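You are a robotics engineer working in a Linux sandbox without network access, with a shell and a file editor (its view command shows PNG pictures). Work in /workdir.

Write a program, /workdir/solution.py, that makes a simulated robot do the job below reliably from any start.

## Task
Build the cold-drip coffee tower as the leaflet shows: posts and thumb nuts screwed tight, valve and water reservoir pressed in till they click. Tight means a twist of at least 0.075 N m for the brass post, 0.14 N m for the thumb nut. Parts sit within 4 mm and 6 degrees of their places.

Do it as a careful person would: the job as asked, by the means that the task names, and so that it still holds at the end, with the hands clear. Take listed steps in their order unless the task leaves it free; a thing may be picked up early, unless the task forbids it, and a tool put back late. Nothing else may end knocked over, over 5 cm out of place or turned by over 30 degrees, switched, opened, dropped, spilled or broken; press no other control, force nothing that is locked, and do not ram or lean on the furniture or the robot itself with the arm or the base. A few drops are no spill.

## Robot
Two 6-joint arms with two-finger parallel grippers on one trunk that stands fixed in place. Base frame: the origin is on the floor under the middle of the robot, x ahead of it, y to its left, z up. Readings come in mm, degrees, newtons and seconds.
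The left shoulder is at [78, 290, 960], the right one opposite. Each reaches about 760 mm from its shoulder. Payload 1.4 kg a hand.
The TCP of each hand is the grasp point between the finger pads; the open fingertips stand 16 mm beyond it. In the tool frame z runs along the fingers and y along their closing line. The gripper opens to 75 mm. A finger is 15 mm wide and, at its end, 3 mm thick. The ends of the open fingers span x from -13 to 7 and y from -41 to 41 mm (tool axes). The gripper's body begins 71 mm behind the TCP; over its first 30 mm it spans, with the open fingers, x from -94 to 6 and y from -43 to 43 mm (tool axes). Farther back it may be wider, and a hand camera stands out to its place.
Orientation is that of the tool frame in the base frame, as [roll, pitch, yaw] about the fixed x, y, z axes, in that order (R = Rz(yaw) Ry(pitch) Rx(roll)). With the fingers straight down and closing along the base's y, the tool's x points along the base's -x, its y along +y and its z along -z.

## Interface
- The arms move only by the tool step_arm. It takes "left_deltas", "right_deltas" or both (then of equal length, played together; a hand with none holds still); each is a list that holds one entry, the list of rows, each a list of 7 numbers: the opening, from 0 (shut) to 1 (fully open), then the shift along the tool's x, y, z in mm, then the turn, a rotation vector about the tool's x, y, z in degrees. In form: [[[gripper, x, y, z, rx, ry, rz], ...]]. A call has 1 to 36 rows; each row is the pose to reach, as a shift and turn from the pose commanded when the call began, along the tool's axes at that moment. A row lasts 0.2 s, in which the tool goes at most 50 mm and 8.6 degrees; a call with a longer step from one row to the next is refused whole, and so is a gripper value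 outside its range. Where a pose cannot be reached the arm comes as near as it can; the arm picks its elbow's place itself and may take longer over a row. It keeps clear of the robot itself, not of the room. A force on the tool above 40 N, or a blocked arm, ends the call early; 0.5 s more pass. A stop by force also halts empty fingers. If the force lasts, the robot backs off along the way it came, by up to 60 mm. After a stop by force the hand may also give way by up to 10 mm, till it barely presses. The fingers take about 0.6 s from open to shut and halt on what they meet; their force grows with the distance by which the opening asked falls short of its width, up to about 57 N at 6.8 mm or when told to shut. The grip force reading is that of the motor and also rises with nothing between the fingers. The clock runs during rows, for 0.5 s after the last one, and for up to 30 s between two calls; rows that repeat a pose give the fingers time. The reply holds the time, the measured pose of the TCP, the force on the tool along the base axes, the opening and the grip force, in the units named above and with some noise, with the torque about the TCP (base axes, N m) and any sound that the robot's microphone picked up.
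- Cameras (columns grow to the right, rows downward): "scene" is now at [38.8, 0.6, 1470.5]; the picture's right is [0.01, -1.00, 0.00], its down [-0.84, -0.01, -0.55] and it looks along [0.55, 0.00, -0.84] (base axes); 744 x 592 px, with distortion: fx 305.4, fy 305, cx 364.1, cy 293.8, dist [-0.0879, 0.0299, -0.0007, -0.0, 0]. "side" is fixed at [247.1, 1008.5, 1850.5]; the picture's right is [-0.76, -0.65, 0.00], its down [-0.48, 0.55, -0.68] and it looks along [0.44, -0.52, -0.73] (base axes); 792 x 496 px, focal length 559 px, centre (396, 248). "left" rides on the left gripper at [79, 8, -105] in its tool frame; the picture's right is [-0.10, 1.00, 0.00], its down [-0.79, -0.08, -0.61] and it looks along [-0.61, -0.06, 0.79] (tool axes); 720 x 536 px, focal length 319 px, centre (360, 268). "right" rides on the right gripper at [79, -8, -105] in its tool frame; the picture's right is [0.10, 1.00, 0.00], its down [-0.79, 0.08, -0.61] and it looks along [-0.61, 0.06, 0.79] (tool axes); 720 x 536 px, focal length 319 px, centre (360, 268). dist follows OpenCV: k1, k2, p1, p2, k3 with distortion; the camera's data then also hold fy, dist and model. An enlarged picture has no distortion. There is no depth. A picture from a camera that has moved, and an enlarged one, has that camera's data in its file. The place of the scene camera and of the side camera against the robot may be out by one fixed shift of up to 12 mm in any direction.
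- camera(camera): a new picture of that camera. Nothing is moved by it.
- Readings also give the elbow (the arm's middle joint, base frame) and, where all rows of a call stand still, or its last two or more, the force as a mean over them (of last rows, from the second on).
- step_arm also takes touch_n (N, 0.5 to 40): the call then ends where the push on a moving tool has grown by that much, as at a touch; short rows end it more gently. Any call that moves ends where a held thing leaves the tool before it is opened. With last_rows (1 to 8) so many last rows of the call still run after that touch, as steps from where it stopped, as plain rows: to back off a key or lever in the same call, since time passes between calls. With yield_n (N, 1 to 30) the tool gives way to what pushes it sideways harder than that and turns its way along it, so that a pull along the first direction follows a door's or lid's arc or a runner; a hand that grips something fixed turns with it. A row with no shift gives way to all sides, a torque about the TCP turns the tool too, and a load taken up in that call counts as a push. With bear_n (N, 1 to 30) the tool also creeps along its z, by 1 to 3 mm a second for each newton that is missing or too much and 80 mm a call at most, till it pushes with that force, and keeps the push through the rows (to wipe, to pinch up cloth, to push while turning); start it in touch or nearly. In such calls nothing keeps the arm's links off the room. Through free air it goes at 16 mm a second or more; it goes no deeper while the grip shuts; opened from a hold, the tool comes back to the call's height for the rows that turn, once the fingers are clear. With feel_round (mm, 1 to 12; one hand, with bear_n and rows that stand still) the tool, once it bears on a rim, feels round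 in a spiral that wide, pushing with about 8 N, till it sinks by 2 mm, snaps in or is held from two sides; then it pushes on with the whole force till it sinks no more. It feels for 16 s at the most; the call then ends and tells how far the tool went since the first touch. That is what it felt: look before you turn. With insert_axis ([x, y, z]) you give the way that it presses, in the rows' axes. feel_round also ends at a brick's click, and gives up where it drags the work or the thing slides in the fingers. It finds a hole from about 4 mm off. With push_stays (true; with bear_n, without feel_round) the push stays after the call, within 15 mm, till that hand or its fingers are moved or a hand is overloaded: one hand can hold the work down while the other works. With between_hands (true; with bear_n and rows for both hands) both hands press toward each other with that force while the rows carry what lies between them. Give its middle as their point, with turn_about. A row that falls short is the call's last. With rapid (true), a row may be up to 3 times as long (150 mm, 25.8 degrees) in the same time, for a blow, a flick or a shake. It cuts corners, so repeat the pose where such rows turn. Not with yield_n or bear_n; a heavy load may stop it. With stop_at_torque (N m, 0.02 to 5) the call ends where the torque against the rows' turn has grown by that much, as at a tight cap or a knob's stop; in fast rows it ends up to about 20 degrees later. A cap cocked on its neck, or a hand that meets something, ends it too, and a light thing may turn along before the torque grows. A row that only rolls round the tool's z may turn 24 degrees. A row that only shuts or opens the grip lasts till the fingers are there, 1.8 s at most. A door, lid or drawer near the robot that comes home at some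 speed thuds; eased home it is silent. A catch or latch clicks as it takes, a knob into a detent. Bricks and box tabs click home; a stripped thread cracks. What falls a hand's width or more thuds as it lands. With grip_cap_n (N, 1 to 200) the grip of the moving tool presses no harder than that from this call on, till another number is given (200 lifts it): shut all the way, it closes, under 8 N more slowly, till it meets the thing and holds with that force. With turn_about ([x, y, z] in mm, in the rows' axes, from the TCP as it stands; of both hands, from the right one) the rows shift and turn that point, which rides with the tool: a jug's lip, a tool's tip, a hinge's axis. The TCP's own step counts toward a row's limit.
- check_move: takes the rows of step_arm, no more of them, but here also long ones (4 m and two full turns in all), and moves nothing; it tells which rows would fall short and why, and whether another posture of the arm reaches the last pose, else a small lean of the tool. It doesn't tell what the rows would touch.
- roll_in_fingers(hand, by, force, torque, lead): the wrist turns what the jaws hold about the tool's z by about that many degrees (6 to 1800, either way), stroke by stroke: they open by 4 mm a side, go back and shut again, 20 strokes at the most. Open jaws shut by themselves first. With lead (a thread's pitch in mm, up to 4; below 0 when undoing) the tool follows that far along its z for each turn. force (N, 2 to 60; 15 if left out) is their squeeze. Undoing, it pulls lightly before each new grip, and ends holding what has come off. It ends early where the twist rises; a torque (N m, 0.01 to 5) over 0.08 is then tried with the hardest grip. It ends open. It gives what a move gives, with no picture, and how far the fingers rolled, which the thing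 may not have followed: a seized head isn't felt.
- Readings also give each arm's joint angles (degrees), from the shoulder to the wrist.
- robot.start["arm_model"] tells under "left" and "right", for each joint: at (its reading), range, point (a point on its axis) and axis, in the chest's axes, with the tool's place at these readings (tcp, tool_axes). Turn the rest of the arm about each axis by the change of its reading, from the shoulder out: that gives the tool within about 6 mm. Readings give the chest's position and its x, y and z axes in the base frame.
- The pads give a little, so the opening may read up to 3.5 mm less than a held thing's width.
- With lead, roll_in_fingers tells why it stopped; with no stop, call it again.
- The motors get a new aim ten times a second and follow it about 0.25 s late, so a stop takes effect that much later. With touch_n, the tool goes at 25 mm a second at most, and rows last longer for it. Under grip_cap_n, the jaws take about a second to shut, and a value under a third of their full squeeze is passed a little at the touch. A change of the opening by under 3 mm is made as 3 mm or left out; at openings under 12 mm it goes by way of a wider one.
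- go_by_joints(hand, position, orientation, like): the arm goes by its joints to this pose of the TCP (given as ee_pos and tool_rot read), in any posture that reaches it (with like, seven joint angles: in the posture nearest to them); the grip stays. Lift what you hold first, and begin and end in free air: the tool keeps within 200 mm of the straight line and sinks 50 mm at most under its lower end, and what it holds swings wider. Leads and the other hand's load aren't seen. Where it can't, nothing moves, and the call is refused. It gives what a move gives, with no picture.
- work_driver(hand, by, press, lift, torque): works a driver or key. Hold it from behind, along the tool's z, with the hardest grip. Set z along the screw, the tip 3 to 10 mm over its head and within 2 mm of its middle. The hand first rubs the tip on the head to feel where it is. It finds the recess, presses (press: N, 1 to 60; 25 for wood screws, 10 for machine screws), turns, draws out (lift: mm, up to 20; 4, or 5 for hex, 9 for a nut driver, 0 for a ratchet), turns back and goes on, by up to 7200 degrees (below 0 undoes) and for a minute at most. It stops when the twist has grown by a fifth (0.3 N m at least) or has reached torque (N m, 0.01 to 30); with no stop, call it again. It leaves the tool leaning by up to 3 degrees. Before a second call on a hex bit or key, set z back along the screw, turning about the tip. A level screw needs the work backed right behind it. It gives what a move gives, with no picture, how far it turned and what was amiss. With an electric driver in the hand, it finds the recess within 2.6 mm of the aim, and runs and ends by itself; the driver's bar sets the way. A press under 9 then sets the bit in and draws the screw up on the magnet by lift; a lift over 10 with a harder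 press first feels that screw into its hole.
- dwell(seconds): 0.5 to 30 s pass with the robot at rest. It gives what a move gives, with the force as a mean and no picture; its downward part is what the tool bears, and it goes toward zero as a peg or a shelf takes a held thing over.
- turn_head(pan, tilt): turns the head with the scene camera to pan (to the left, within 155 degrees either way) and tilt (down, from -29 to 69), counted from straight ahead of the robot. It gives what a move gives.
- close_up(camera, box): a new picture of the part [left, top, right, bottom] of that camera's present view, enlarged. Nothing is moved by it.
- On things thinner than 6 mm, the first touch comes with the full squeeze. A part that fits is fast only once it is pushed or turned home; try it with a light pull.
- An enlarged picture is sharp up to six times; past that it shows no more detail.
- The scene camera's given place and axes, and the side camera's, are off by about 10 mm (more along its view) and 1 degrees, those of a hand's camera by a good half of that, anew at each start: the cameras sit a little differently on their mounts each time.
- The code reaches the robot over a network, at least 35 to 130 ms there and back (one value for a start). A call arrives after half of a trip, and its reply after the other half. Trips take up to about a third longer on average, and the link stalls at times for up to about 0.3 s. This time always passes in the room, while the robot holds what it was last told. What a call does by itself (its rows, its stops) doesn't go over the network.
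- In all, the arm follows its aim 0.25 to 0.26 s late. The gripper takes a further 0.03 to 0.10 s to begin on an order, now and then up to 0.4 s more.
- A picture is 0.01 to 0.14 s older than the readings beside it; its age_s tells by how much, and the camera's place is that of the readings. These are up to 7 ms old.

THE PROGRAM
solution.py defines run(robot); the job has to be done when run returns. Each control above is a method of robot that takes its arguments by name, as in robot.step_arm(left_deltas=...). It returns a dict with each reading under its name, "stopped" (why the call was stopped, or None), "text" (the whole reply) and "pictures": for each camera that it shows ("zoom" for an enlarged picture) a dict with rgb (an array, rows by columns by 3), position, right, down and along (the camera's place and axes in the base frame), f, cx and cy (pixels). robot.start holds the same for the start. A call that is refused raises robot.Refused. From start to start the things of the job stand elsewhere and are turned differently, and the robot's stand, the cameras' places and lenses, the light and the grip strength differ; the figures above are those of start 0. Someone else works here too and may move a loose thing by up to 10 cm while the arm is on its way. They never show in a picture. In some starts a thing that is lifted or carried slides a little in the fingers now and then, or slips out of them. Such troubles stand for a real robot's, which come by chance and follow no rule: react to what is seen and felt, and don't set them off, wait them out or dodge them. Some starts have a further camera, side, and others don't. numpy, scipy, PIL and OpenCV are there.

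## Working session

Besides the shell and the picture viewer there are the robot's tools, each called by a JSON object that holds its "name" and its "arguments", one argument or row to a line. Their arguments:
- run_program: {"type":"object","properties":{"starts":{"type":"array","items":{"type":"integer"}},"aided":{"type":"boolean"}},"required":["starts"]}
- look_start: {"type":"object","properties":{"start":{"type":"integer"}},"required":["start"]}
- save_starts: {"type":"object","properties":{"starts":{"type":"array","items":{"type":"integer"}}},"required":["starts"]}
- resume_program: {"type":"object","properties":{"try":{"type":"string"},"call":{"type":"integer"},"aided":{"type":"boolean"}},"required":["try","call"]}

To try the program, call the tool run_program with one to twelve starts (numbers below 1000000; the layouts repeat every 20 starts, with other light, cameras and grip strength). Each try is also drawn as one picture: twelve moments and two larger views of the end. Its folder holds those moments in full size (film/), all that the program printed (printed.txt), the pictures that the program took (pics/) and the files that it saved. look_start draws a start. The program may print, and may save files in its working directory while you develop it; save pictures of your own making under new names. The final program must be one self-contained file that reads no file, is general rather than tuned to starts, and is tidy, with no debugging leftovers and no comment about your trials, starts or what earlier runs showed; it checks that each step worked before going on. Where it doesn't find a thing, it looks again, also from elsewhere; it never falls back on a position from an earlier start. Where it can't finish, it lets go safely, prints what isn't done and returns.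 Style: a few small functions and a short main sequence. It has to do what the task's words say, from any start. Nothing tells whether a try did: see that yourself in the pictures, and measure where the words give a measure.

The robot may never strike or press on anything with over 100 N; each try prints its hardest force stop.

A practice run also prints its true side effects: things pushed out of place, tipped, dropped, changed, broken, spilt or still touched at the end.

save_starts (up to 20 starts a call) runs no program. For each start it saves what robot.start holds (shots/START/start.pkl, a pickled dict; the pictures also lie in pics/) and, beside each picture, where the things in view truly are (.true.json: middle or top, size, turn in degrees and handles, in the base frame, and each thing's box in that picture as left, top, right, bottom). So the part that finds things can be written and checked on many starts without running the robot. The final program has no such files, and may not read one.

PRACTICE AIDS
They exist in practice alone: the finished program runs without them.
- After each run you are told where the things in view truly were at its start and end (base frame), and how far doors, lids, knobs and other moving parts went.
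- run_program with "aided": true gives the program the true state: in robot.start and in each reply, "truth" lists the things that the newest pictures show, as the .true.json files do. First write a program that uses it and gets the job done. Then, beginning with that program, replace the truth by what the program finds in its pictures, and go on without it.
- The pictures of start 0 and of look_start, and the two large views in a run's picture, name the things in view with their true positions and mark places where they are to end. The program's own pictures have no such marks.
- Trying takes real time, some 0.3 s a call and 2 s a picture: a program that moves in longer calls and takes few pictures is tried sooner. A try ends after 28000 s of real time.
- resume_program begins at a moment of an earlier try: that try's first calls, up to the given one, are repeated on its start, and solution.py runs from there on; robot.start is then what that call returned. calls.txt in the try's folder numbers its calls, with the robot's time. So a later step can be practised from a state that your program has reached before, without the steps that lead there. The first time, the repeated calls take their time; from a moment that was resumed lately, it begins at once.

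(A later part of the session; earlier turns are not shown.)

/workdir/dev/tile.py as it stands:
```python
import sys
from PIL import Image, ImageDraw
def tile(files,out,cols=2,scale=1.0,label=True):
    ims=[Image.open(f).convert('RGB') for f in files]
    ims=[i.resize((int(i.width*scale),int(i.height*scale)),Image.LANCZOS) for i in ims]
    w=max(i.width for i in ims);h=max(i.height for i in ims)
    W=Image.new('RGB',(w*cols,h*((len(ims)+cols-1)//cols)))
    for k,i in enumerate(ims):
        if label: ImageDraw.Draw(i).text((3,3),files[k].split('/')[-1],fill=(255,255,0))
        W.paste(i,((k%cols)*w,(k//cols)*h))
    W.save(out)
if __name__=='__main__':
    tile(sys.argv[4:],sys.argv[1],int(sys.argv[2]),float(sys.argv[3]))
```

View /workdir/pics/a.png

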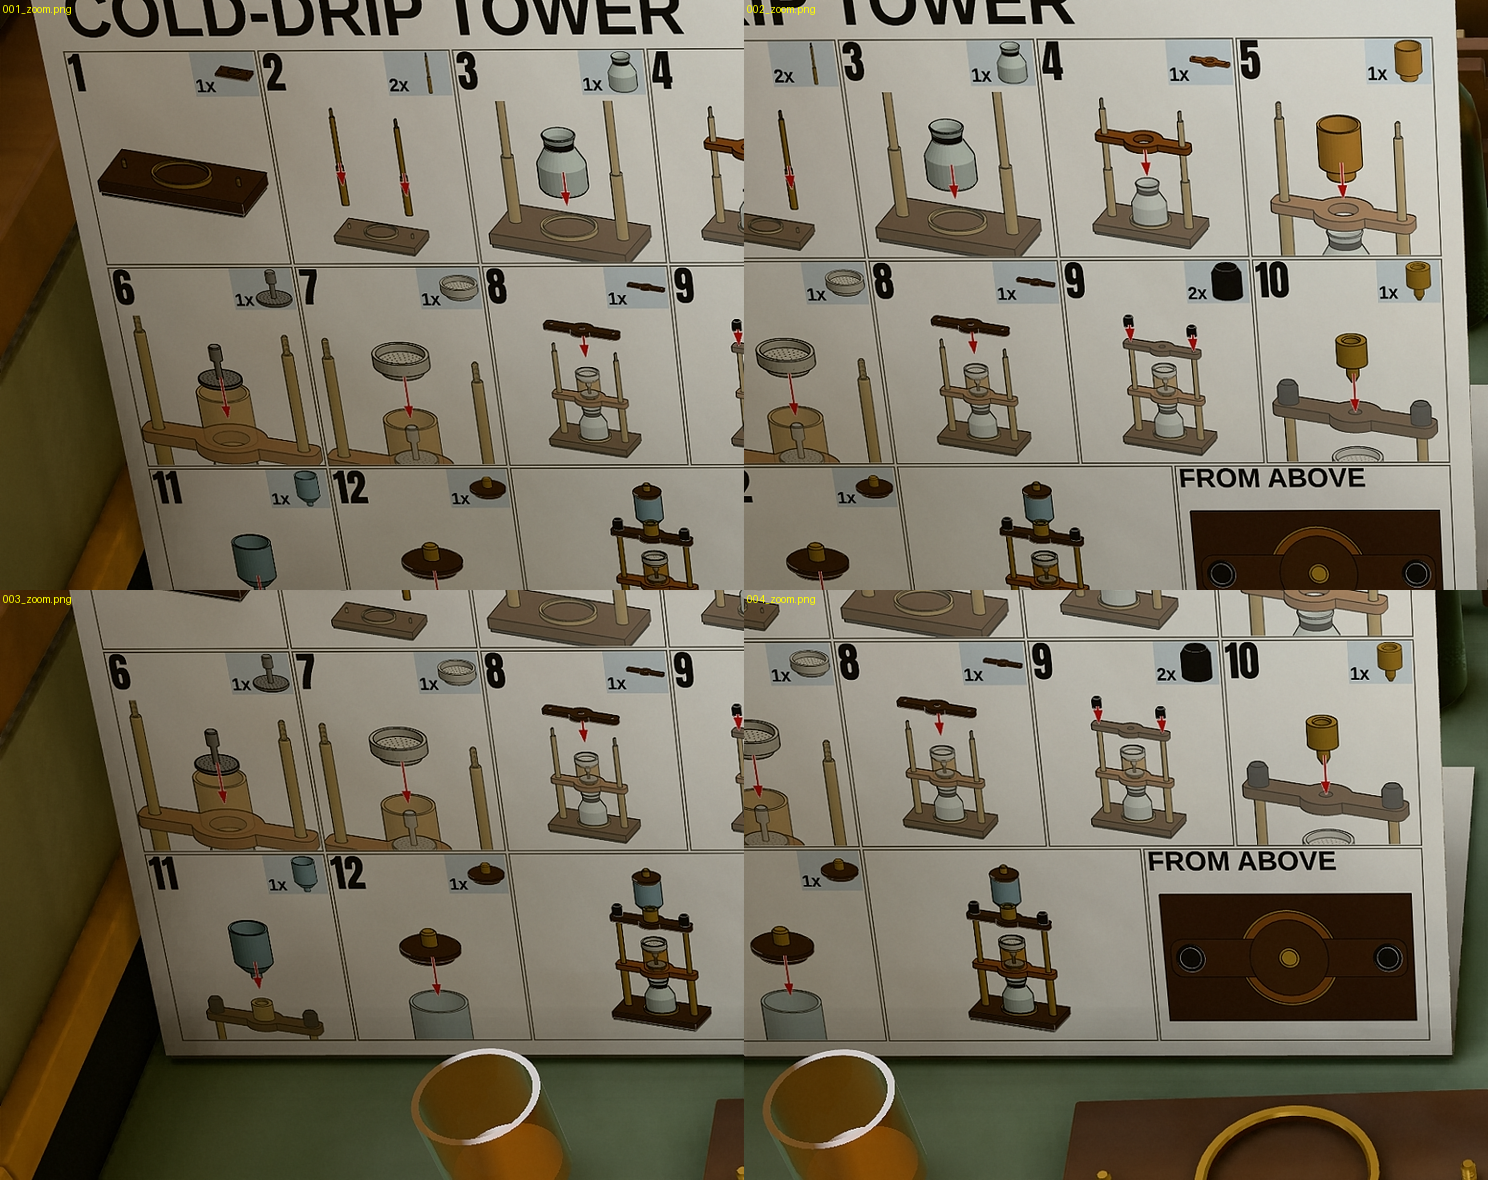

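View /workdir/pics/b.png

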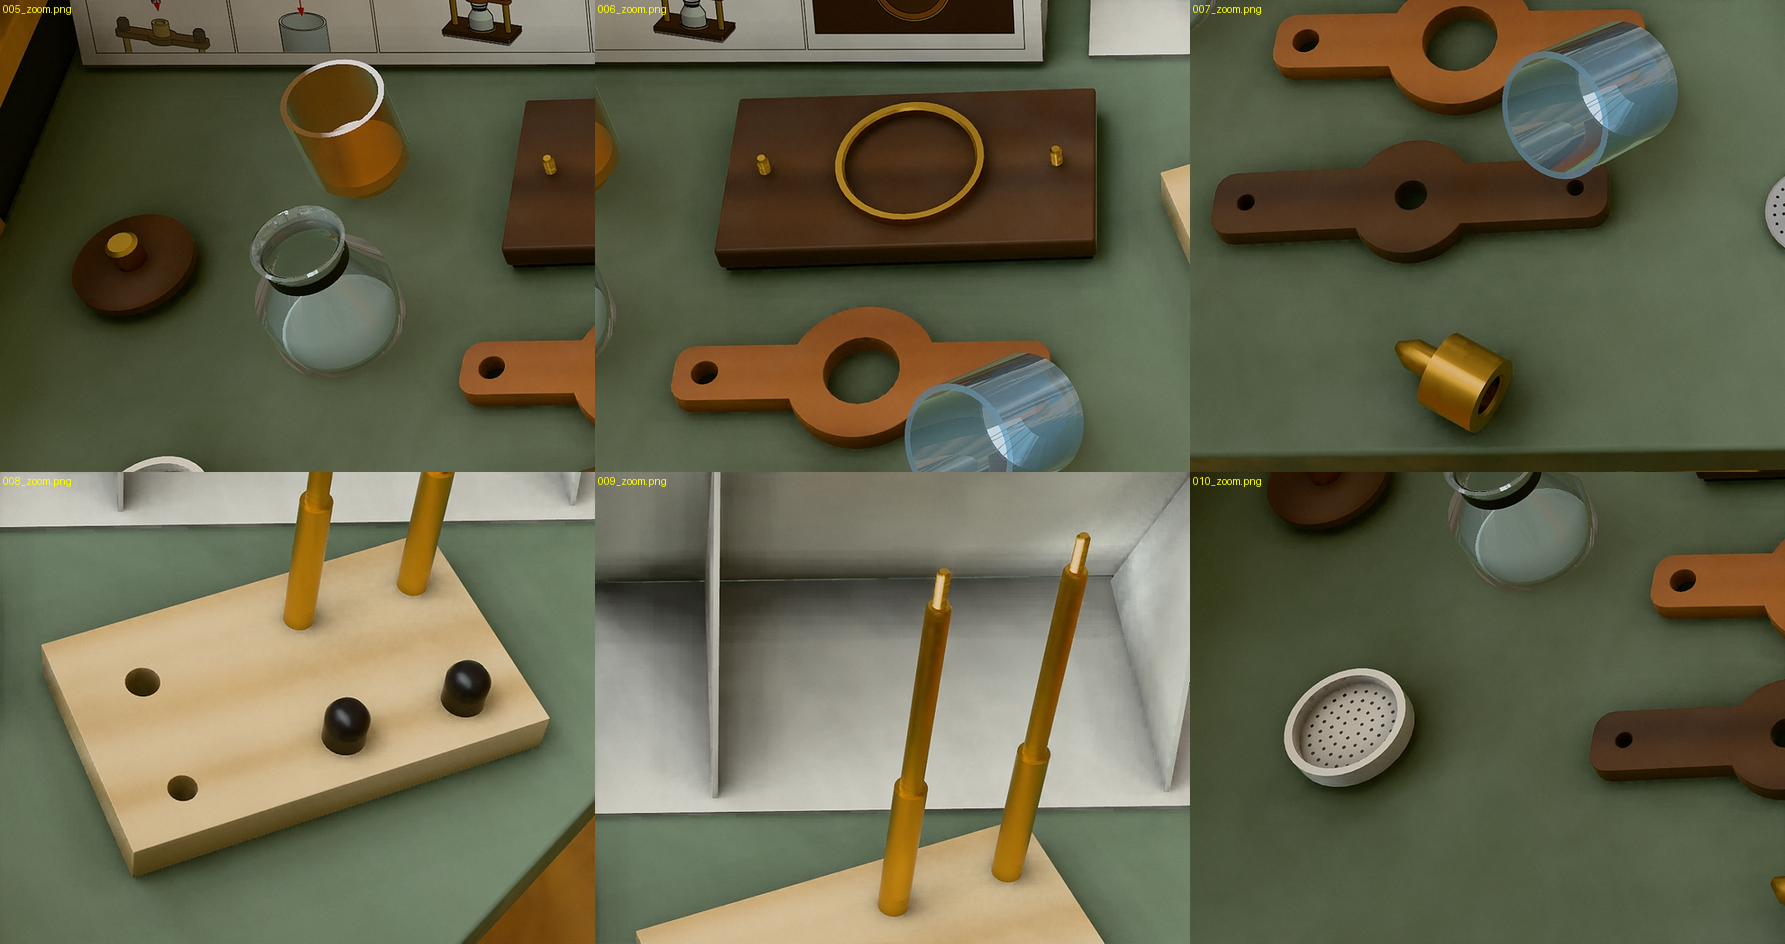

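```bash
cd /workdir; cat > dev/kin0.py <<'EOF'
import pickle,numpy as np
from scipy.spatial.transform import Rotation as Rot
np.set_printoptions(precision=3,suppress=True,linewidth=160)
def T_axis(p,a,deg):
    T=np.eye(4)
    if np.linalg.norm(a)<.5: return T
    R=Rot.from_rotvec(np.radians(deg)*np.array(a)/np.linalg.norm(a)).as_matrix();T[:3,:3]=R;T[:3,3]=p-R@p;return T
for s in (0,5,9):
  st=pickle.load(open(f'/workdir/shots/{s}/start.pkl','rb'))
  for h in ('left','right'):
    m=st['arm_model'][h]
    q=np.array([0,0,0,90,0,90,0.])
    T=np.eye(4);out=[]
    for i in range(7):
        p=np.array(m['point'][i]);a=np.array(m['axis'][i])
        out.append(np.r_[T[:3,:3]@p+T[:3,3],T[:3,:3]@a])
        T=T@T_axis(p,a,q[i]-m['at'][i])
    print(s,h);
    if s==0: print(np.array(out))
    print(T[:3,:3]@m['tcp']+T[:3,3],(T[:3,:3]@np.array(m['tool_axes']).T).T.ravel())
for s in range(20):
  st=pickle.load(open(f'/workdir/shots/{s}/start.pkl','rb'))
  p=st['pictures'];o=[]
  for h in ('left','right'):
    R=Rot.from_euler('xyz',st[h+'_tool_rot'],degrees=True).as_matrix()
    o+=[R.T@(np.array(p[h]['position'])-st[h+'_ee_pos']),p[h]['f'],p[h].get('dist')]
  if s<8: print(s,p['scene']['position'],p['scene']['f'],p['scene']['cx'],p['scene']['cy'],p['scene']['dist'],p['scene']['rgb'].shape,*o)
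EOF
python3 dev/kin0.py
```

```text
0 left
[[ 60.    300.    -40.9     0.      0.     -1.   ]
 [ 80.    300.004   0.      0.      1.      0.   ]
 [ 80.    300.004   0.      0.      0.      0.   ]
 [ 79.986 299.92  264.006   0.      1.      0.   ]
 [325.022 299.972 323.983   0.      1.      0.   ]
 [399.054 299.972 363.515   0.     -0.      1.   ]
 [434.324 299.983 323.986  -1.     -0.     -0.   ]]
[565.36  299.962 279.98 ] [ 0.  0. -1. -0.  1.  0.  1.  0.  0.]
0 right
[[  60.    -300.     -40.9      0.       0.       1.   ]
 [  80.014 -299.922    0.      -0.       1.       0.   ]
 [  80.014 -299.922    0.       0.       0.       0.   ]
 [  79.99  -300.017  264.013   -0.       1.      -0.   ]
 [ 324.993 -299.912  323.978   -0.       1.      -0.   ]
 [ 398.952 -299.997  363.506   -0.      -0.      -1.   ]
 [ 434.295 -299.975  323.971    1.       0.      -0.   ]]
[ 565.31  -300.015  280.006] [-0. -0. -1. -0.  1. -0.  1.  0. -0.]
5 left
[565.31  300.007 279.92 ] [-0. -0. -1. -0.  1.  0.  1.  0. -0.]
5 right
[ 565.224 -299.967  280.021] [ 0.  0. -1.  0.  1.  0.  1. -0.  0.]
9 left
[565.307 300.013 279.948] [ 0.  0. -1. -0.  1.  0.  1.  0.  0.]
9 right
[ 565.299 -300.012  279.974] [ 0. -0. -1. -0.  1. -0.  1.  0. -0.]
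0 [  38.8    0.6 1470.5] 305.4 364.1 293.8 [-0.088  0.03  -0.001 -0.     0.   ] (592, 744, 3) [  79.5      7.584 -104.97 ] 318.9 None [  79.773   -8.89  -104.426] 318.9 None
1 [  37.2   10.  1469.5] 355.2 364.1 293.8 [-0.088  0.03  -0.001 -0.     0.   ] (592, 744, 3) [  79.585    7.823 -104.972] 318.9 None [  80.004   -8.752 -104.467] 318.9 None
2 [  37.9   -2.3 1469.6] 366.2 364.1 293.8 [-0.088  0.03  -0.001 -0.     0.   ] (592, 744, 3) [  79.76     7.687 -105.053] 318.9 None [  80.121   -8.877 -104.362] 318.9 None
3 [  33.2  -14.2 1466.4] 324.7 364.1 293.8 [-0.088  0.03  -0.001 -0.     0.   ] (592, 744, 3) [  79.715    7.662 -104.986] 318.9 None [  79.696   -8.559 -104.353] 318.9 None
4 [  36.5  -17.2 1469.9] 371.5 364.1 293.8 [-0.088  0.03  -0.001 -0.     0.   ] (592, 744, 3) [  79.629    7.678 -104.899] 318.9 None [  79.942   -8.75  -104.148] 318.9 None
5 [  42.2    6.6 1474.2] 311.4 364.1 293.8 [-0.088  0.03  -0.001 -0.     0.   ] (592, 744, 3) [  79.569    7.783 -105.045] 318.9 None [  80.368   -8.928 -103.872] 318.9 None
6 [  44.6  -21.1 1479.6] 368.9 364.1 293.8 [-0.088  0.03  -0.001 -0.     0.   ] (592, 744, 3) [  79.379    7.83  -105.19 ] 318.9 None [  80.418   -8.713 -103.937] 318.9 None
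7 [  35.8   18.4 1469.5] 343.5 364.1 293.8 [-0.088  0.03  -0.001 -0.     0.   ] (592, 744, 3) [  79.74     7.552 -104.995] 318.9 None [  79.988   -8.906 -104.546] 318.9 None
```

```bash
cd /workdir; cat > dev/kin.py <<'EOF'
import numpy as np
from scipy.spatial.transform import Rotation as Rot
SIDE={'left':1,'right':-1}
LO=np.array([-148,-88,2,-88,2,-118.]);HI=np.array([173,118,175,88,178,118.])
def rot(axis,deg):
    v=np.eye(3)['xyz'.index(axis)] if isinstance(axis,str) else np.asarray(axis,float)
    return Rot.from_rotvec(v*np.radians(deg)).as_matrix()
def pose(R=np.eye(3),p=(0,0,0)):
    T=np.eye(4);T[:3,:3]=R;T[:3,3]=p;return T
def inv(T): return pose(T[:3,:3].T,-T[:3,:3].T@T[:3,3])
def frames(hand,q):
    s=SIDE[hand]
    F=[pose(rot('z',-s*q[0]),(60,300*s,960))]
    F.append(F[-1]@pose(rot('y',q[1]),(20,0,0)))
    F.append(F[-1]@pose(rot('y',q[2]-90),(0,0,264)))
    F.append(F[-1]@pose(rot('y',q[3]),(245,0,60)))
    F.append(F[-1]@pose(rot('z',s*(q[4]-90)),(74,0,0)))
    F.append(F[-1]@pose(rot('x',-s*q[5])))
    F.append(F[-1]@pose(rot('y',90),(166.3,0,-44)))
    return F
def fk(hand,q): return frames(hand,q)[-1]
def ik(hand,T):
    s=SIDE[hand];R=T[:3,:3]
    W=T[:3,3]+R@[-44,0,-166.3]-[60,300*s,960]
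    az=np.degrees(np.arctan2(W[1],W[0]))
    L=rot('z',-az)@R@rot('y',-90)
    pitch=np.degrees(np.arctan2(-L[2,0],L[0,0]));yaw=np.degrees(np.arcsin(np.clip(L[1,0],-1,1)));roll=np.degrees(np.arctan2(-L[1,2],L[1,1]))
    r=np.hypot(W[0],W[1])-20-74*np.cos(np.radians(pitch));z=W[2]+74*np.sin(np.radians(pitch))
    a,b=264,np.hypot(245,60);d=np.hypot(r,z)
    if d>=a+b or d<=a-b: return None
    q2=np.degrees(np.arctan2(r,z)-np.arccos((a*a+d*d-b*b)/(2*a*d)))
    q3=180-np.degrees(np.arccos((a*a+b*b-d*d)/(2*a*b)))+np.degrees(np.arctan2(60,245))
    return np.array([-s*az,q2,q3,pitch-q2-q3+90,90+s*yaw,-s*roll])
def ok(hand,T,m=3):
    q=ik(hand,T)
    return q is not None and (q>LO+m).all() and (q<HI-m).all() and q[2]>30
def tool(p,az,dip,roll=0):
    """tool pointing toward azimuth az, dip degrees below horizontal"""
    return pose(rot('z',az)@rot('y',90+dip)@rot('z',roll),p)
if __name__=='__main__':
    np.set_printoptions(precision=2,suppress=True)
    q=[28.37, 11.51, 84.75, 83.55, 89.56, 28.36];print(fk('left',q),ik('left',fk('left',q)))
    q=[-31.53, 5.5, 94.98, 79.29, 60.41, -31.37];print(ik('right',fk('right',q)))
    for z in (750,800,870,930,980,1020,1060,1100,1140):
        o=[]
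        for dip in (90,75,60,45,30,15,0,-15):
            rs=[r for r in range(100,850,10) if ok('left',tool((60+r,300,z),0,dip))]
            o.append(f'{dip}:{min(rs)}-{max(rs)}' if rs else f'{dip}:none')
        print(z,*o)
EOF
python3 dev/kin.py
cat > solution.py <<'EOF'
import os,sys,time
def run(robot):
    print(os.getcwd(), os.listdir('.'), os.path.exists('/workdir/dev/kin.py'), os.cpu_count())
    sys.path.insert(0,'/workdir/dev')
    from kin import np,Rot,pose,inv,fk,ik,tool
    np.set_printoptions(precision=2,suppress=True)
    def T(r,h): return pose(Rot.from_euler('xyz',r[h+'_tool_rot'],degrees=True).as_matrix(),r[h+'_ee_pos'])
    cmd={h:T(robot.start,h) for h in ('left','right')}
    def go(h,G,g=1,**k):
        D=inv(cmd[h])@G;v=Rot.from_matrix(D[:3,:3]).as_rotvec(degrees=True)
        n=int(max(np.linalg.norm(D[:3,3])/30,np.linalg.norm(v)/7))+1
        t=time.time()
        r=robot.step_arm(**{h+'_deltas':[[[g,*(D[:3,3]*i/n),*(v*i/n)] for i in range(1,n+1)]]},**k)
        cmd[h]=G;M=T(r,h);q=np.delete(r[h+'_joint angles'],2)
        print(n,'wall %.1f'%(time.time()-t),r['time_s'],r['stopped'],M[:3,3]-G[:3,3],Rot.from_matrix(M[:3,:3]@G[:3,:3].T).as_rotvec(degrees=True),'dq',q-ik(h,G),'fk',fk(h,q)[:3,3]-M[:3,3],r[h+'_wrist_force'],r[h+'_ft_torque'],list(r.get('pictures',{})))
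        return r
    h='left'
    r=go(h,tool((400,300,1000),-20,70))
    print(r['text']);print(r.keys())
    r=go(h,tool((520,150,930),-25,50))
    for i in range(2): go(h,cmd[h])
    t=time.time();r=robot.camera(camera='left');print(time.time()-t,r['text'],r.keys())
    t=time.time();r=robot.camera(camera='scene');print(time.time()-t)
    t=time.time();r=robot.close_up(camera='left',box=[210,150,510,373]);print(time.time()-t)
    for ax in range(3):
        for d in (1,1,1,1,2,2,-1,-1,-1,-1,-2,-2):
            G=cmd[h].copy();G[ax,3]+=d;go(h,G)
    go(h,cmd[h],0.3);go(h,cmd[h],0.3)
    r=robot.camera(camera='left')
    r=robot.close_up(camera='left',box=[280,190,420,294])
    r=go(h,cmd[h],0);print(r['text'])
    r=robot.camera(camera='left')
    r=robot.close_up(camera='left',box=[280,190,420,294])
    r=robot.close_up(camera='scene',box=[150,180,350,340])
    r=robot.close_up(camera='side',box=[400,100,700,400])
    print(robot.check_move(left_deltas=[[[0,0,0,400,0,0,0]]]))
    print(robot.turn_head(pan=0,tilt=55))
EOF
```

```text
[[  -1.      0.     -0.    300.09]
 [   0.      1.     -0.01  145.14]
 [   0.     -0.01   -1.   1011.36]
 [   0.      0.      0.      1.  ]] [28.37 11.51 84.75 83.55 89.56 28.36]
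[-31.53   5.5   94.98  79.29  60.41 -31.37]
750 90:100-480 75:140-540 60:200-610 45:260-660 30:340-710 15:480-740 0:600-740 -15:670-720
800 90:100-480 75:100-540 60:180-600 45:250-660 30:310-710 15:440-740 0:580-750 -15:670-740
870 90:100-460 75:100-520 60:100-590 45:140-650 30:280-710 15:340-750 0:530-760 -15:650-760
930 90:100-420 75:100-500 60:100-570 45:110-640 30:180-700 15:310-740 0:420-770 -15:620-770
980 90:100-360 75:100-470 60:100-540 45:100-610 30:150-680 15:210-730 0:340-760 -15:570-770
1020 90:200-250 75:110-440 60:100-520 45:100-590 30:130-660 15:190-720 0:240-760 -15:490-770
1060 90:none 75:170-370 60:100-490 45:100-570 30:130-640 15:160-700 0:220-750 -15:320-760
1100 90:none 75:none 60:150-450 45:100-530 30:130-620 15:150-680 0:200-730 -15:240-760
1140 90:none 75:none 60:230-370 45:120-490 30:130-580 15:150-660 0:170-710 -15:220-740
```

{"name": "run_program", "arguments": {
  "starts": [13]
}}

```text
start 13: the program ran to its end; ended at 41 s after 54 calls; force stops 0; side effects: none; picture: runs/005_start13/film.png
truly, at the start (base frame, mm): drip tower base middle [662.0, -70.0, 755.0], turned -94.0 degrees; wide-holed shelf middle [549.0, -66.0, 746.0], turned -94.0 degrees; narrow-holed shelf middle [436.0, -28.0, 746.0], turned 83.0 degrees; coffee flask middle [494.0, 214.0, 777.0], turned 16.0 degrees; amber brewing chamber middle [542.0, 93.0, 773.0], turned -98.0 degrees; steel filter middle [441.0, -201.0, 759.0], turned 112.0 degrees; drip spreader middle [450.0, 109.0, 749.0], turned 80.0 degrees; reservoir cover middle [589.0, 177.0, 754.0], turned -71.0 degrees; brass post middle [604.0, -310.0, 876.0], turned -89.0 degrees; thumb nut middle [529.0, -301.0, 776.0], turned -89.0 degrees; brass post middle [605.0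, -375.0, 876.0], turned -89.0 degrees; thumb nut middle [530.0, -366.0, 776.0], turned -89.0 degrees; drip valve middle [366.0, -211.0, 756.0], turned -77.0 degrees; water reservoir middle [593.0, -220.0, 792.0], turned -89.0 degrees; menu stand middle [468.0, 520.0, 1006.0], turned -102.0 degrees; parts block middle [569.0, -290.0, 757.0], turned -89.0 degrees
truly, at the end (base frame, mm): drip tower base middle [662.0, -70.0, 755.0], turned -94.0 degrees; wide-holed shelf middle [549.0, -66.0, 746.0], turned -94.0 degrees; narrow-holed shelf middle [436.0, -28.0, 746.0], turned 83.0 degrees; coffee flask middle [494.0, 214.0, 777.0], turned 16.0 degrees; amber brewing chamber middle [542.0, 93.0, 773.0], turned -98.0 degrees; steel filter middle [441.0, -201.0, 759.0], turned 112.0 degrees; drip spreader middle [450.0, 109.0, 749.0], turned 80.0 degrees; reservoir cover middle [589.0, 177.0, 754.0], turned -71.0 degrees; brass post middle [604.0, -310.0, 876.0], turned -89.0 degrees; thumb nut middle [529.0, -301.0, 776.0], turned -89.0 degrees; brass post middle [605.0, -375.0, 876.0], turned -89.0 degrees; thumb nut middle [530.0, -366.0, 776.0], turned -89.0 degrees; drip valve middle [366.0, -211.0, 756.0], turned -77.0 degrees; water reservoir middle [593.0, -220.0, 792.0], turned -89.0 degrees; leaflet middle [838.0, 59.0, 873.0], turned -92.0 degrees; menu stand middle [468.0, 520.0, 1006.0], turned -102.0 degrees
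 22.7, 0.0, 95.1, 23.2, 84.6, -6.4]
left_elbow: [177.0, 265.0, 1204.1]
right_ee_pos: [246.4, -483.3, 959.7]
right_tool_rot: [180.0, -0.3, 179.9]
right_wrist_force: [-0.3, -0.1, -0.3]
right_mean force: [-0.18, 0.0, -0.05]
right_ft_torque: [0.0, -0.02, 0.01]
right_finger_gap: 75.1
right_finger_force: 0.0
right_joint angles: [-38.4, 5.3, 0.0, 103.7, 71.3, 90.2, -38.3]
right_elbow: [95.0, -328.1, 1223.0]
left joints allow a turn about the tool's z of: [110.0, -120.0]
chest position: [0.2, -0.0, 959.8]
chest axes: [[1.0, 0.0, 0.0], [0.0, 1.0, 0.0], [0.0, 0.0, 1.0]]
head pan, tilt: [-0.2, 54.9]
{'stopped': None, 'text': 'left hand would fall short: row 1 (row 1: the arm is stretched; short by 131.0 mm and 0.0 degrees; no clear posture reaches the last pose from here)', 'left hand would fall short': 'row 1 (row 1: the arm is stretched; short by 131.0 mm and 0.0 degrees; no clear posture reaches the last pose from here)', 'pictures': {}}
{'stopped': None, 'text': 'time_s: 40.6\nleft_ee_pos: [520.2, 150.4, 928.8]\nleft_tool_rot: [-179.8, 39.4, 155.0]\nleft_wrist_force: [0.4, -0.5, 0.2]\nleft_ft_torque: [-0.03, 0.0, -0.02]\nleft_finger_gap: 0.0\nleft_finger_force: 38.1\nleft_joint angles: [16.7, 22.7, 0.0, 95.1, 23.2, 84.6, -6.4]\nleft_elbow: [177.0, 265.0, 1204.1]\nright_ee_pos: [246.4, -483.3, 959.7]\nright_tool_rot: [180.0, -0.3, 179.9]\nright_wrist_force: [-0.5, -1.2, -0.4]\nright_ft_torque: [0.0, 0.0, 0.0]\nright_finger_gap: 75.1\nright_finger_force: 0.1\nright_joint angles: [-38.4, 5.3, 0.0, 103.7, 71.3, 90.2, -38.3]\nright_elbow: [95.0, -328.1, 1223.0]\nchest position: [0.2, -0.0, 959.8]\nchest axes: [[1.0, 0.0, 0.0], [0.0, 1.0, 0.0], [0.0, 0.0, 1.0]]\nhead pan, tilt: [0.0, 55.1]', 'time_s': 40.6, 'left_ee_pos': [520.2, 150.4, 928.8], 'left_tool_rot': [-179.8, 39.4, 155.0],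 'left_wrist_force': [0.4, -0.5, 0.2], 'left_ft_torque': [-0.03, 0.0, -0.02], 'left_finger_gap': 0.0, 'left_finger_force': 38.1, 'left_joint angles': [16.7, 22.7, 0.0, 95.1, 23.2, 84.6, -6.4], 'left_elbow': [177.0, 265.0, 1204.1], 'right_ee_pos': [246.4, -483.3, 959.7], 'right_tool_rot': [180.0, -0.3, 179.9], 'right_wrist_force': [-0.5, -1.2, -0.4], 'right_ft_torque': [0.0, 0.0, 0.0], 'right_finger_gap': 75.1, 'right_finger_force': 0.1, 'right_joint angles': [-38.4, 5.3, 0.0, 103.7, 71.3, 90.2, -38.3], 'right_elbow': [95.0, -328.1, 1223.0], 'chest position': [0.2, -0.0, 959.8], 'chest axes': [[1.0, 0.0, 0.0], [0.0, 1.0, 0.0], [0.0, 0.0, 1.0]], 'head pan, tilt': [0.0, 55.1], 'pictures': {}}
```

```bash
cd /workdir; cut -c1-330 runs/005*/printed.txt; head -8 runs/005*/calls.txt; ls runs/005*/pics | grep png | tr '\n' ' '
```

```text
/workdir/runs/005_start13 ['.link', 'solution.py', 'printed.txt', 'pics'] True 2
7 wall 1.4 2.1 None [-4.8  2.1 -0.6] [0.5  0.56 0.3 ] dq [-0.16 -0.55  0.73  0.39  0.52 -0.03] fk [-0.09  0.32 -0.34] [-2.3, -0.5, -1.0] [0.01, 0.02, -0.05] []
time_s: 2.1
left_ee_pos: [395.2, 302.1, 999.4]
left_tool_rot: [179.7, 19.3, 160.2]
left_wrist_force: [-2.3, -0.5, -1.0]
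left_ft_torque: [0.01, 0.02, -0.05]
left_finger_gap: 75.1
left_finger_force: 0.1
left_joint angles: [-1.1, 6.0, 0.0, 93.6, 62.2, 83.5, -19.8]
left_elbow: [106.9, 300.8, 1223.0]
right_ee_pos: [246.3, -483.4, 959.7]
right_tool_rot: [180.0, -0.3, 179.9]
right_wrist_force: [-0.1, 0.5, -0.3]
right_ft_torque: [-0.03, -0.01, 0.02]
right_finger_gap: 75.1
right_finger_force: 0.1
right_joint angles: [-38.4, 5.3, 0.0, 103.7, 71.3, 90.2, -38.3]
right_elbow: [95.0, -328.1, 1223.0]
left joints allow a turn about the tool's z of: [100.0, -140.0]
chest position: [0.2, -0.0, 959.8]
chest axes: [[1.0, 0.0, 0.0], [0.0, 1.0, 0.0], [0.0, 0.0, 1.0]]
head pan, tilt: [-0.2, 54.9]
dict_keys(['stopped', 'text', 'time_s', 'left_ee_pos', 'left_tool_rot', 'left_wrist_force', 'left_ft_torque', 'left_finger_gap', 'left_finger_force', 'left_joint angles', 'left_elbow', 'right_ee_pos', 'right_tool_rot', 'right_wrist_force', 'right_ft_torque', 'right_finger_gap', 'right_finger_force', 'right_joint angles', 'right_
7 wall 1.2 4.2 None [-4.3  3.2 -1.6] [ 0.17  0.91 -0.29] dq [-0.33 -0.34  0.46  0.89 -0.56 -0.52] fk [-0.33 -0.21 -0.35] [-2.2, 1.6, -0.4] [0.0, 0.05, 0.03] []
1 wall 0.5 5.0 None [-4.3  2.7 -1.4] [ 0.13  0.82 -0.39] dq [-0.33 -0.34  0.46  0.79 -0.56 -0.42] fk [-0.01  0.12 -0.35] [-1.3, 0.5, -0.3] [0.0, 0.0, -0.02] []
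1 wall 0.5 5.8 None [-4.3  2.7 -1.4] [ 0.13  0.82 -0.39] dq [-0.33 -0.34  0.46  0.79 -0.56 -0.42] fk [-0.01  0.12 -0.35] [-1.9, 1.8, -1.0] [0.01, 0.02, 0.0] []
1.436617374420166 taken dict_keys(['stopped', 'text', 'taken', 'pictures'])
0.8346970081329346
0.5489602088928223
1 wall 0.5 6.9 None [-3.8  1.9 -0.6] [ 0.05  0.64 -0.39] dq [-0.19 -0.34  0.35  0.7  -0.43 -0.39] fk [ 0.07 -0.12 -0.25] [-1.4, 0.3, 0.2] [0.01, 0.01, -0.03] []
1 wall 0.5 7.7 None [-3.7  1.8 -0.3] [ 0.    0.55 -0.39] dq [-0.15 -0.45  0.44  0.61 -0.51 -0.36] fk [-0.25 -0.56 -0.07] [-0.3, 1.9, -1.0] [-0.02, 0.0, -0.03] []
1 wall 0.5 8.6 None [-3.5  1.4  0.2] [ 0.03  0.43 -0.33] dq [-0.21 -0.45  0.43  0.52 -0.48 -0.33] fk [ 0.09  0.26 -0.29] [-2.0, 0.4, 0.0] [0.0, 0.03, -0.03] []
1 wall 0.5 9.4 None [-3.3  0.9  0.9] [-0.05  0.25 -0.43] dq [-0.07 -0.55  0.42  0.44 -0.46 -0.3 ] fk [-0.05 -0.43  0.1 ] [-1.7, 0.8, -0.2] [0.02, -0.03, 0.02] []
1 wall 0.5 10.2 None [-1.9  0.2  1.2] [-0.14  0.07 -0.43] dq [-0.09 -0.36  0.31  0.26 -0.41 -0.24] fk [-0.29  0.21 -0.63] [-2.5, 1.3, -0.7] [0.0, -0.02, -0.05] []
1 wall 0.5 11.0 None [-1.3 -0.4  2.2] [-0.15 -0.15 -0.36] dq [-0.01 -0.48  0.29 -0.03 -0.36 -0.18] fk [ 0.05 -0.06 -0.05] [-1.3, -0.4, -0.1] [-0.01, -0.01, 0.01] []
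1 wall 0.9 11.8 None [-0.3 -0.3  2.4] [-0.15 -0.15 -0.36] dq [-0.05 -0.27 -0.    0.06 -0.38 -0.21] fk [ 0.05 -0.16 -0.25] [0.4, 0.0, -0.2] [-0.04, -0.02, 0.0] []
1 wall 0.5 12.6 None [ 0.7 -0.5  2.5] [-0.15 -0.15 -0.36] dq [-0.09 -0.06 -0.39  0.26 -0.41 -0.24] fk [0.15 0.01 0.08] [-0.3, -0.2, -0.4] [0.01, -0.01, 0.01] []
1 wall 0.5 13.4 None [ 1.7 -0.7  2.6] [-0.2  -0.24 -0.36] dq [-0.13  0.14 -0.69  0.35 -0.43 -0.27] fk [ 0.15  0.21 -0.02] [-0.1, -0.4, 0.3] [0.02, 0.02, -0.01] []
1 wall 0.5 14.2 None [ 2.7 -0.7  2.6] [-0.15 -0.15 -0.36] dq [-0.17  0.35 -0.98  0.44 -0.46 -0.3 ] fk [ 0.15  0.21 -0.02] [0.2, 0.5, 0.4] [-0.01, -0.01, -0.01] []
1 wall 0.5 15.0 None [ 1.6 -0.2 -1.6] [-0.04  0.46 -0.39] dq [-0.15  0.75 -0.86  0.61 -0.41 -0.36] fk [-0.11  0.12 -0.29] [2.6, -0.7, 0.7] [0.01, 0.01, -0.05] []
1 wall 0.5 15.9 None [ 0.2  0.9 -5.5] [ 0.19  1.13 -0.35] dq [-0.23  1.06 -0.74  0.79 -0.46 -0.42] fk [ 0.11 -0.03  0.01] [1.5, -1.1, 0.1] [0.0, -0.03, -0.01] []
1 wall 0.5 16.7 None [-0.1  0.  -5. ] [ 0.14  1.04 -0.35] dq [-0.1   1.02 -0.72  0.9  -0.37 -0.32] fk [-0.35  0.1  -0.51] [1.8, 0.3, 0.1] [-0.01, 0.01, -0.02] []
1 wall 0.9 17.5 None [-0.4 -0.5 -5.2] [ 0.14  1.04 -0.35] dq [-0.06  0.88 -0.6   0.81 -0.39 -0.22] fk [-0.34  0.26  0.27] [1.7, -0.1, 0.2] [0.01, 0.03, 0.01] []
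1 wall 0.5 18.3 None [-0.5 -1.1 -3.8] [ 0.1   0.95 -0.35] dq [ 0.07  0.84 -0.78  0.82 -0.3  -0.11] fk [ 0.28 -0.29  0.3 ] [0.4, 0.5, -1.2] [0.02, 0.04, 0.03] []
1 wall 0.5 19.1 None [-0.3 -0.9 -4.3] [ 0.1   0.95 -0.25] dq [ 0.01  0.9  -0.76  0.74 -0.22 -0.01] fk [0.49 0.14 0.38] [2.0, -0.6, 0.1] [-0.05, 0.0, 0.0] []
1 wall 0.5 19.9 None [-0.3 -2.4 -3.6] [ 0.1   0.95 -0.15] dq [ 0.27  0.91 -0.82  0.76 -0.04  0.2 ] fk [ 0.08 -0.24 -0.14] [2.3, 0.7, 0.1] [-0.02, 0.06, 0.01] []
1 wall 0.5 20.7 None [ 0.2 -1.9 -3.5] [0.17 0.91 0.01] dq [ 0.24  0.93 -0.87  0.78  0.03  0.21] fk [-0.09 -0.35 -0.05] [1.1, -1.2, 0.1] [0.03, 0.01, -0.03] []
1 wall 0.5 21.5 None [ 0.2 -1.  -3.5] [0.17 0.91 0.01] dq [ 0.11  0.87 -0.8   0.77  0.04  0.2 ] fk [-0.03 -0.04 -0.07] [1.4, -0.9, 0.7] [0.01, 0.02, -0.01] []
1 wall 0.5 22.4 None [ 0.1 -0.4 -3.8] [0.17 0.91 0.01] dq [-0.03  0.81 -0.72  0.76 -0.04  0.1 ] fk [0.07 0.36 0.23] [0.7, -1.2, 0.3] [0.01, 0.03, 0.01] []
1 wall 0.9 23.2 None [-0.2 -0.4 -3.8] [ 0.17  0.91 -0.09] dq [ 0.04  0.86 -0.74  0.75 -0.13 -0.01] fk [ 0.27 -0.37  0.05] [1.5, 0.2, -0.6] [0.0, 0.01, 0.0] []
1 wall 0.5 24.0 None [-0.4  0.1 -3.8] [ 0.17  0.91 -0.09] dq [-0.09  0.8  -0.66  0.74 -0.22 -0.11] fk [0.47 0.13 0.05] [1.8, -0.4, -1.3] [-0.04, 0.03, -0.04] []
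1 wall 0.5 24.8 None [-0.5  1.4 -3.7] [ 0.17  0.91 -0.19] dq [-0.26  0.68 -0.4   0.71 -0.39 -0.22] fk [-0.18  0.1  -0.67] [0.3, 0.9, 0.1] [0.0, -0.01, -0.04] []
1 wall 0.5 25.6 None [-1.1  1.1 -4. ] [ 0.17  0.91 -0.29] dq [-0.23  0.56 -0.34  0.69 -0.46 -0.32] fk [0.17 0.06 0.24] [0.9, 0.0, -0.7] [-0.04, 0.0, -0.02] []
1 wall 0.5 26.4 None [-1.1  1.2 -4.8] [ 0.17  0.91 -0.29] dq [-0.23  0.62 -0.18  0.48 -0.46 -0.32] fk [ 0.17 -0.04  0.04] [1.5, 0.6, -0.5] [0.0, 0.01, -0.06] []
1 wall 0.5 27.2 None [-1.1  1.2 -5.8] [ 0.17  0.91 -0.29] dq [-0.23  0.67 -0.02  0.36 -0.46 -0.32] fk [-0.19  0.07 -0.16] [0.9, -0.2, -0.6] [0.0, 0.01, 0.03] []
1 wall 0.5 28.1 None [-1.1  1.2 -6.7] [ 0.17  0.91 -0.29] dq [-0.23  0.72  0.14  0.15 -0.46 -0.32] fk [-0.19  0.07 -0.26] [0.3, 0.7, -0.6] [0.06, 0.01, -0.02] []
1 wall 0.9 28.9 None [-1.2  1.2 -7.7] [ 0.17  0.91 -0.29] dq [-0.23  0.67  0.3  -0.06 -0.46 -0.32] fk [-0.03  0.05  0.54] [-0.7, 0.5, -0.1] [0.0, -0.04, -0.03] []
1 wall 0.6 29.8 None [-1.9  1.5 -9.4] [ 0.19  1.13 -0.35] dq [-0.23  0.77  0.53 -0.19 -0.46 -0.32] fk [ 0.06 -0.07  0.27] [-0.7, -0.7, -1.4] [-0.01, -0.01, -0.02] []
1 wall 0.5 30.6 None [-1.6  0.8 -9.7] [ 0.23  1.22 -0.35] dq [-0.13  0.87  0.46 -0.12 -0.36 -0.32] fk [-0.36  0.09  0.06] [-0.5, 1.4, -0.8] [0.01, -0.05, -0.04] []
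1 wall 0.5 31.4 None [-1.5  1.  -8.7] [ 0.19  1.13 -0.35] dq [-0.23  0.82  0.3   0.1  -0.46 -0.32] fk [-0.29  0.42  0.07] [-1.0, 1.1, 0.0] [0.0, -0.03, -0.04] []
1 wall 0.5 32.2 None [-1.5  1.  -7.8] [ 0.19  1.13 -0.35] dq [-0.23  0.77  0.13  0.31 -0.46 -0.32] fk [-0.29  0.42  0.17] [1.8, -0.5, -0.6] [0.0, 0.02, 0.0] []
1 wall 0.5 33.1 None [-1.5  1.  -6.8] [ 0.19  1.13 -0.35] dq [-0.23  0.72 -0.03  0.52 -0.46 -0.32] fk [-0.29  0.42  0.17] [0.9, 1.3, 0.2] [-0.02, 0.0, -0.01] []
1 wall 0.8 33.9 None [-1.5  1.  -5.9] [ 0.19  1.13 -0.35] dq [-0.23  0.77 -0.2   0.64 -0.46 -0.32] fk [ 0.01  0.33 -0.33] [0.8, 0.3, 0.2] [-0.03, 0.05, -0.02] []
1 wall 0.5 34.7 None [-0.8  0.8 -3.7] [ 0.17  0.91 -0.29] dq [-0.23  0.67 -0.52  0.86 -0.46 -0.32] fk [ 0.03  0.31 -0.13] [0.7, -1.2, 0.9] [0.02, 0.02, -0.01] []
1 wall 0.5 35.5 None [ 0.1  0.7 -1.1] [ 0.09  0.73 -0.39] dq [-0.23  0.56 -0.84  0.99 -0.46 -0.32] fk [ 0.21  0.09 -0.12] [1.2, -0.5, 0.1] [0.03, 0.06, -0.01] []
1 wall 0.7 36.7 None [ 0.3  0.7 -1.2] [ 0.11  0.61 -0.13] dq [-0.13  0.56 -0.74  0.89 -0.26 -0.22] fk [-0.2  -0.2  -0.48] [1.5, 0.2, 0.1] [0.03, 0.02, -0.01] []
1 wall 0.5 37.5 None [ 0.3  0.7 -1.2] [ 0.11  0.61 -0.13] dq [-0.13  0.56 -0.74  0.89 -0.26 -0.22] fk [-0.2  -0.2  -0.48] [0.8, 0.7, 0.3] [-0.01, -0.01, 0.02] []
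1 wall 0.6 38.8 None [ 0.2  0.4 -1.2] [ 0.11  0.61 -0.13] dq [-0.13  0.56 -0.74  0.89 -0.16 -0.12] fk [-0.04  0.3  -0.49] [1.4, -0.1, -0.1] [0.0, 0.03, -0.01] []
time_s: 38.8
left_ee_pos: [520.2, 150.4, 928.8]
left_tool_rot: [-179.8, 39.4, 155.0]
left_wrist_force: [1.4, -0.1, -0.1]
left_mean force: [0.72, -0.24, 0.07]
left_ft_torque: [0.0, 0.03, -0.01]
left_finger_gap: 0.0
left_finger_force: 38.5
left_joint angles: [16.7, 22.7, 0.0, 95.1, 23.2, 84.6, -6.4]
left_elbow: [177.0, 265.0, 1204.1]
right_ee_pos: [246.4, -483.3, 959.7]
right_tool_rot: [180.0, -0.3, 179.9]
right_wrist_force: [-0.3, -0.1, -0.3]
right_mean force: [-0.18, 0.0, -0.05]
right_ft_torque: [0.0, -0.02, 0.01]
right_finger_gap: 75.1
right_finger_force: 0.0
right_joint angles: [-38.4, 5.3, 0.0, 103.7, 71.3, 90.2, -38.3]
right_elbow: [95.0, -328.1, 1223.0]
left joints allow a turn about the tool's z of: [110.0, -120.0]
chest position: [0.2, -0.0, 959.8]
chest axes: [[1.0, 0.0, 0.0], [0.0, 1.0, 0.0], [0.0, 0.0, 1.0]]
head pan, tilt: [-0.2, 54.9]
{'stopped': None, 'text': 'left hand would fall short: row 1 (row 1: the arm is stretched; short by 131.0 mm and 0.0 degrees; no clear posture reaches the last pose from here)', 'left hand would fall short': 'row 1 (row 1: the arm is stretched; short by 131.0 mm and 0.0 degrees; no clear posture reaches the last pose from here)'
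{'stopped': None, 'text': 'time_s: 40.6\nleft_ee_pos: [520.2, 150.4, 928.8]\nleft_tool_rot: [-179.8, 39.4, 155.0]\nleft_wrist_force: [0.4, -0.5, 0.2]\nleft_ft_torque: [-0.03, 0.0, -0.02]\nleft_finger_gap: 0.0\nleft_finger_force: 38.1\nleft_joint angles: [16.7, 22.7, 0.0, 95.1, 23.2, 84.6, -6.4]\nleft_elbow: [177.0, 265.0, 1204.1
1 2.1 s step_arm
2 4.2 s step_arm
3 5.0 s step_arm
4 5.8 s step_arm
5 5.8 s camera
6 6.0 s camera
7 6.1 s close_up
8 6.9 s step_arm
000_left.png 000_right.png 000_scene.png 000_side.png 006_left.png 007_scene.png 008_zoom.png 052_left.png 053_zoom.png 056_left.png 057_zoom.png 058_zoom.png 059_zoom.png 
```

```bash
cd /workdir; P=runs/005_start13/pics; python3 dev/tile.py pics/a.png 3 0.85 $P/006_left.png $P/008_zoom.png $P/052_left.png $P/053_zoom.png $P/056_left.png $P/057_zoom.png $P/007_scene.png $P/058_zoom.png $P/059_zoom.png; cat $P/006_left.json $P/008_zoom.json $P/053_zoom.json
```

```text
{"position": [405.3, 213.5, 959.1], "right": [0.4947, 0.8672, 0.0572], "down": [0.1703, -0.1612, 0.9721], "along": [0.8522, -0.4712, -0.2274], "f": 318.9, "cx": 360.0, "cy": 268.0, "age_s": 0.049}{"position": [405.3, 213.5, 959.1], "right": [0.4947, 0.8672, 0.0572], "down": [0.1703, -0.1612, 0.9721], "along": [0.8522, -0.4712, -0.2274], "f": 765.4, "cx": 360.0, "cy": 283.6, "age_s": 0.042}{"position": [409.8, 211.0, 958.5], "right": [0.491, 0.8691, 0.0592], "down": [0.1667, -0.1604, 0.9729], "along": [0.8551, -0.4678, -0.2236], "f": 1640.1, "cx": 411.4, "cy": 401.7, "age_s": 0.036}
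```

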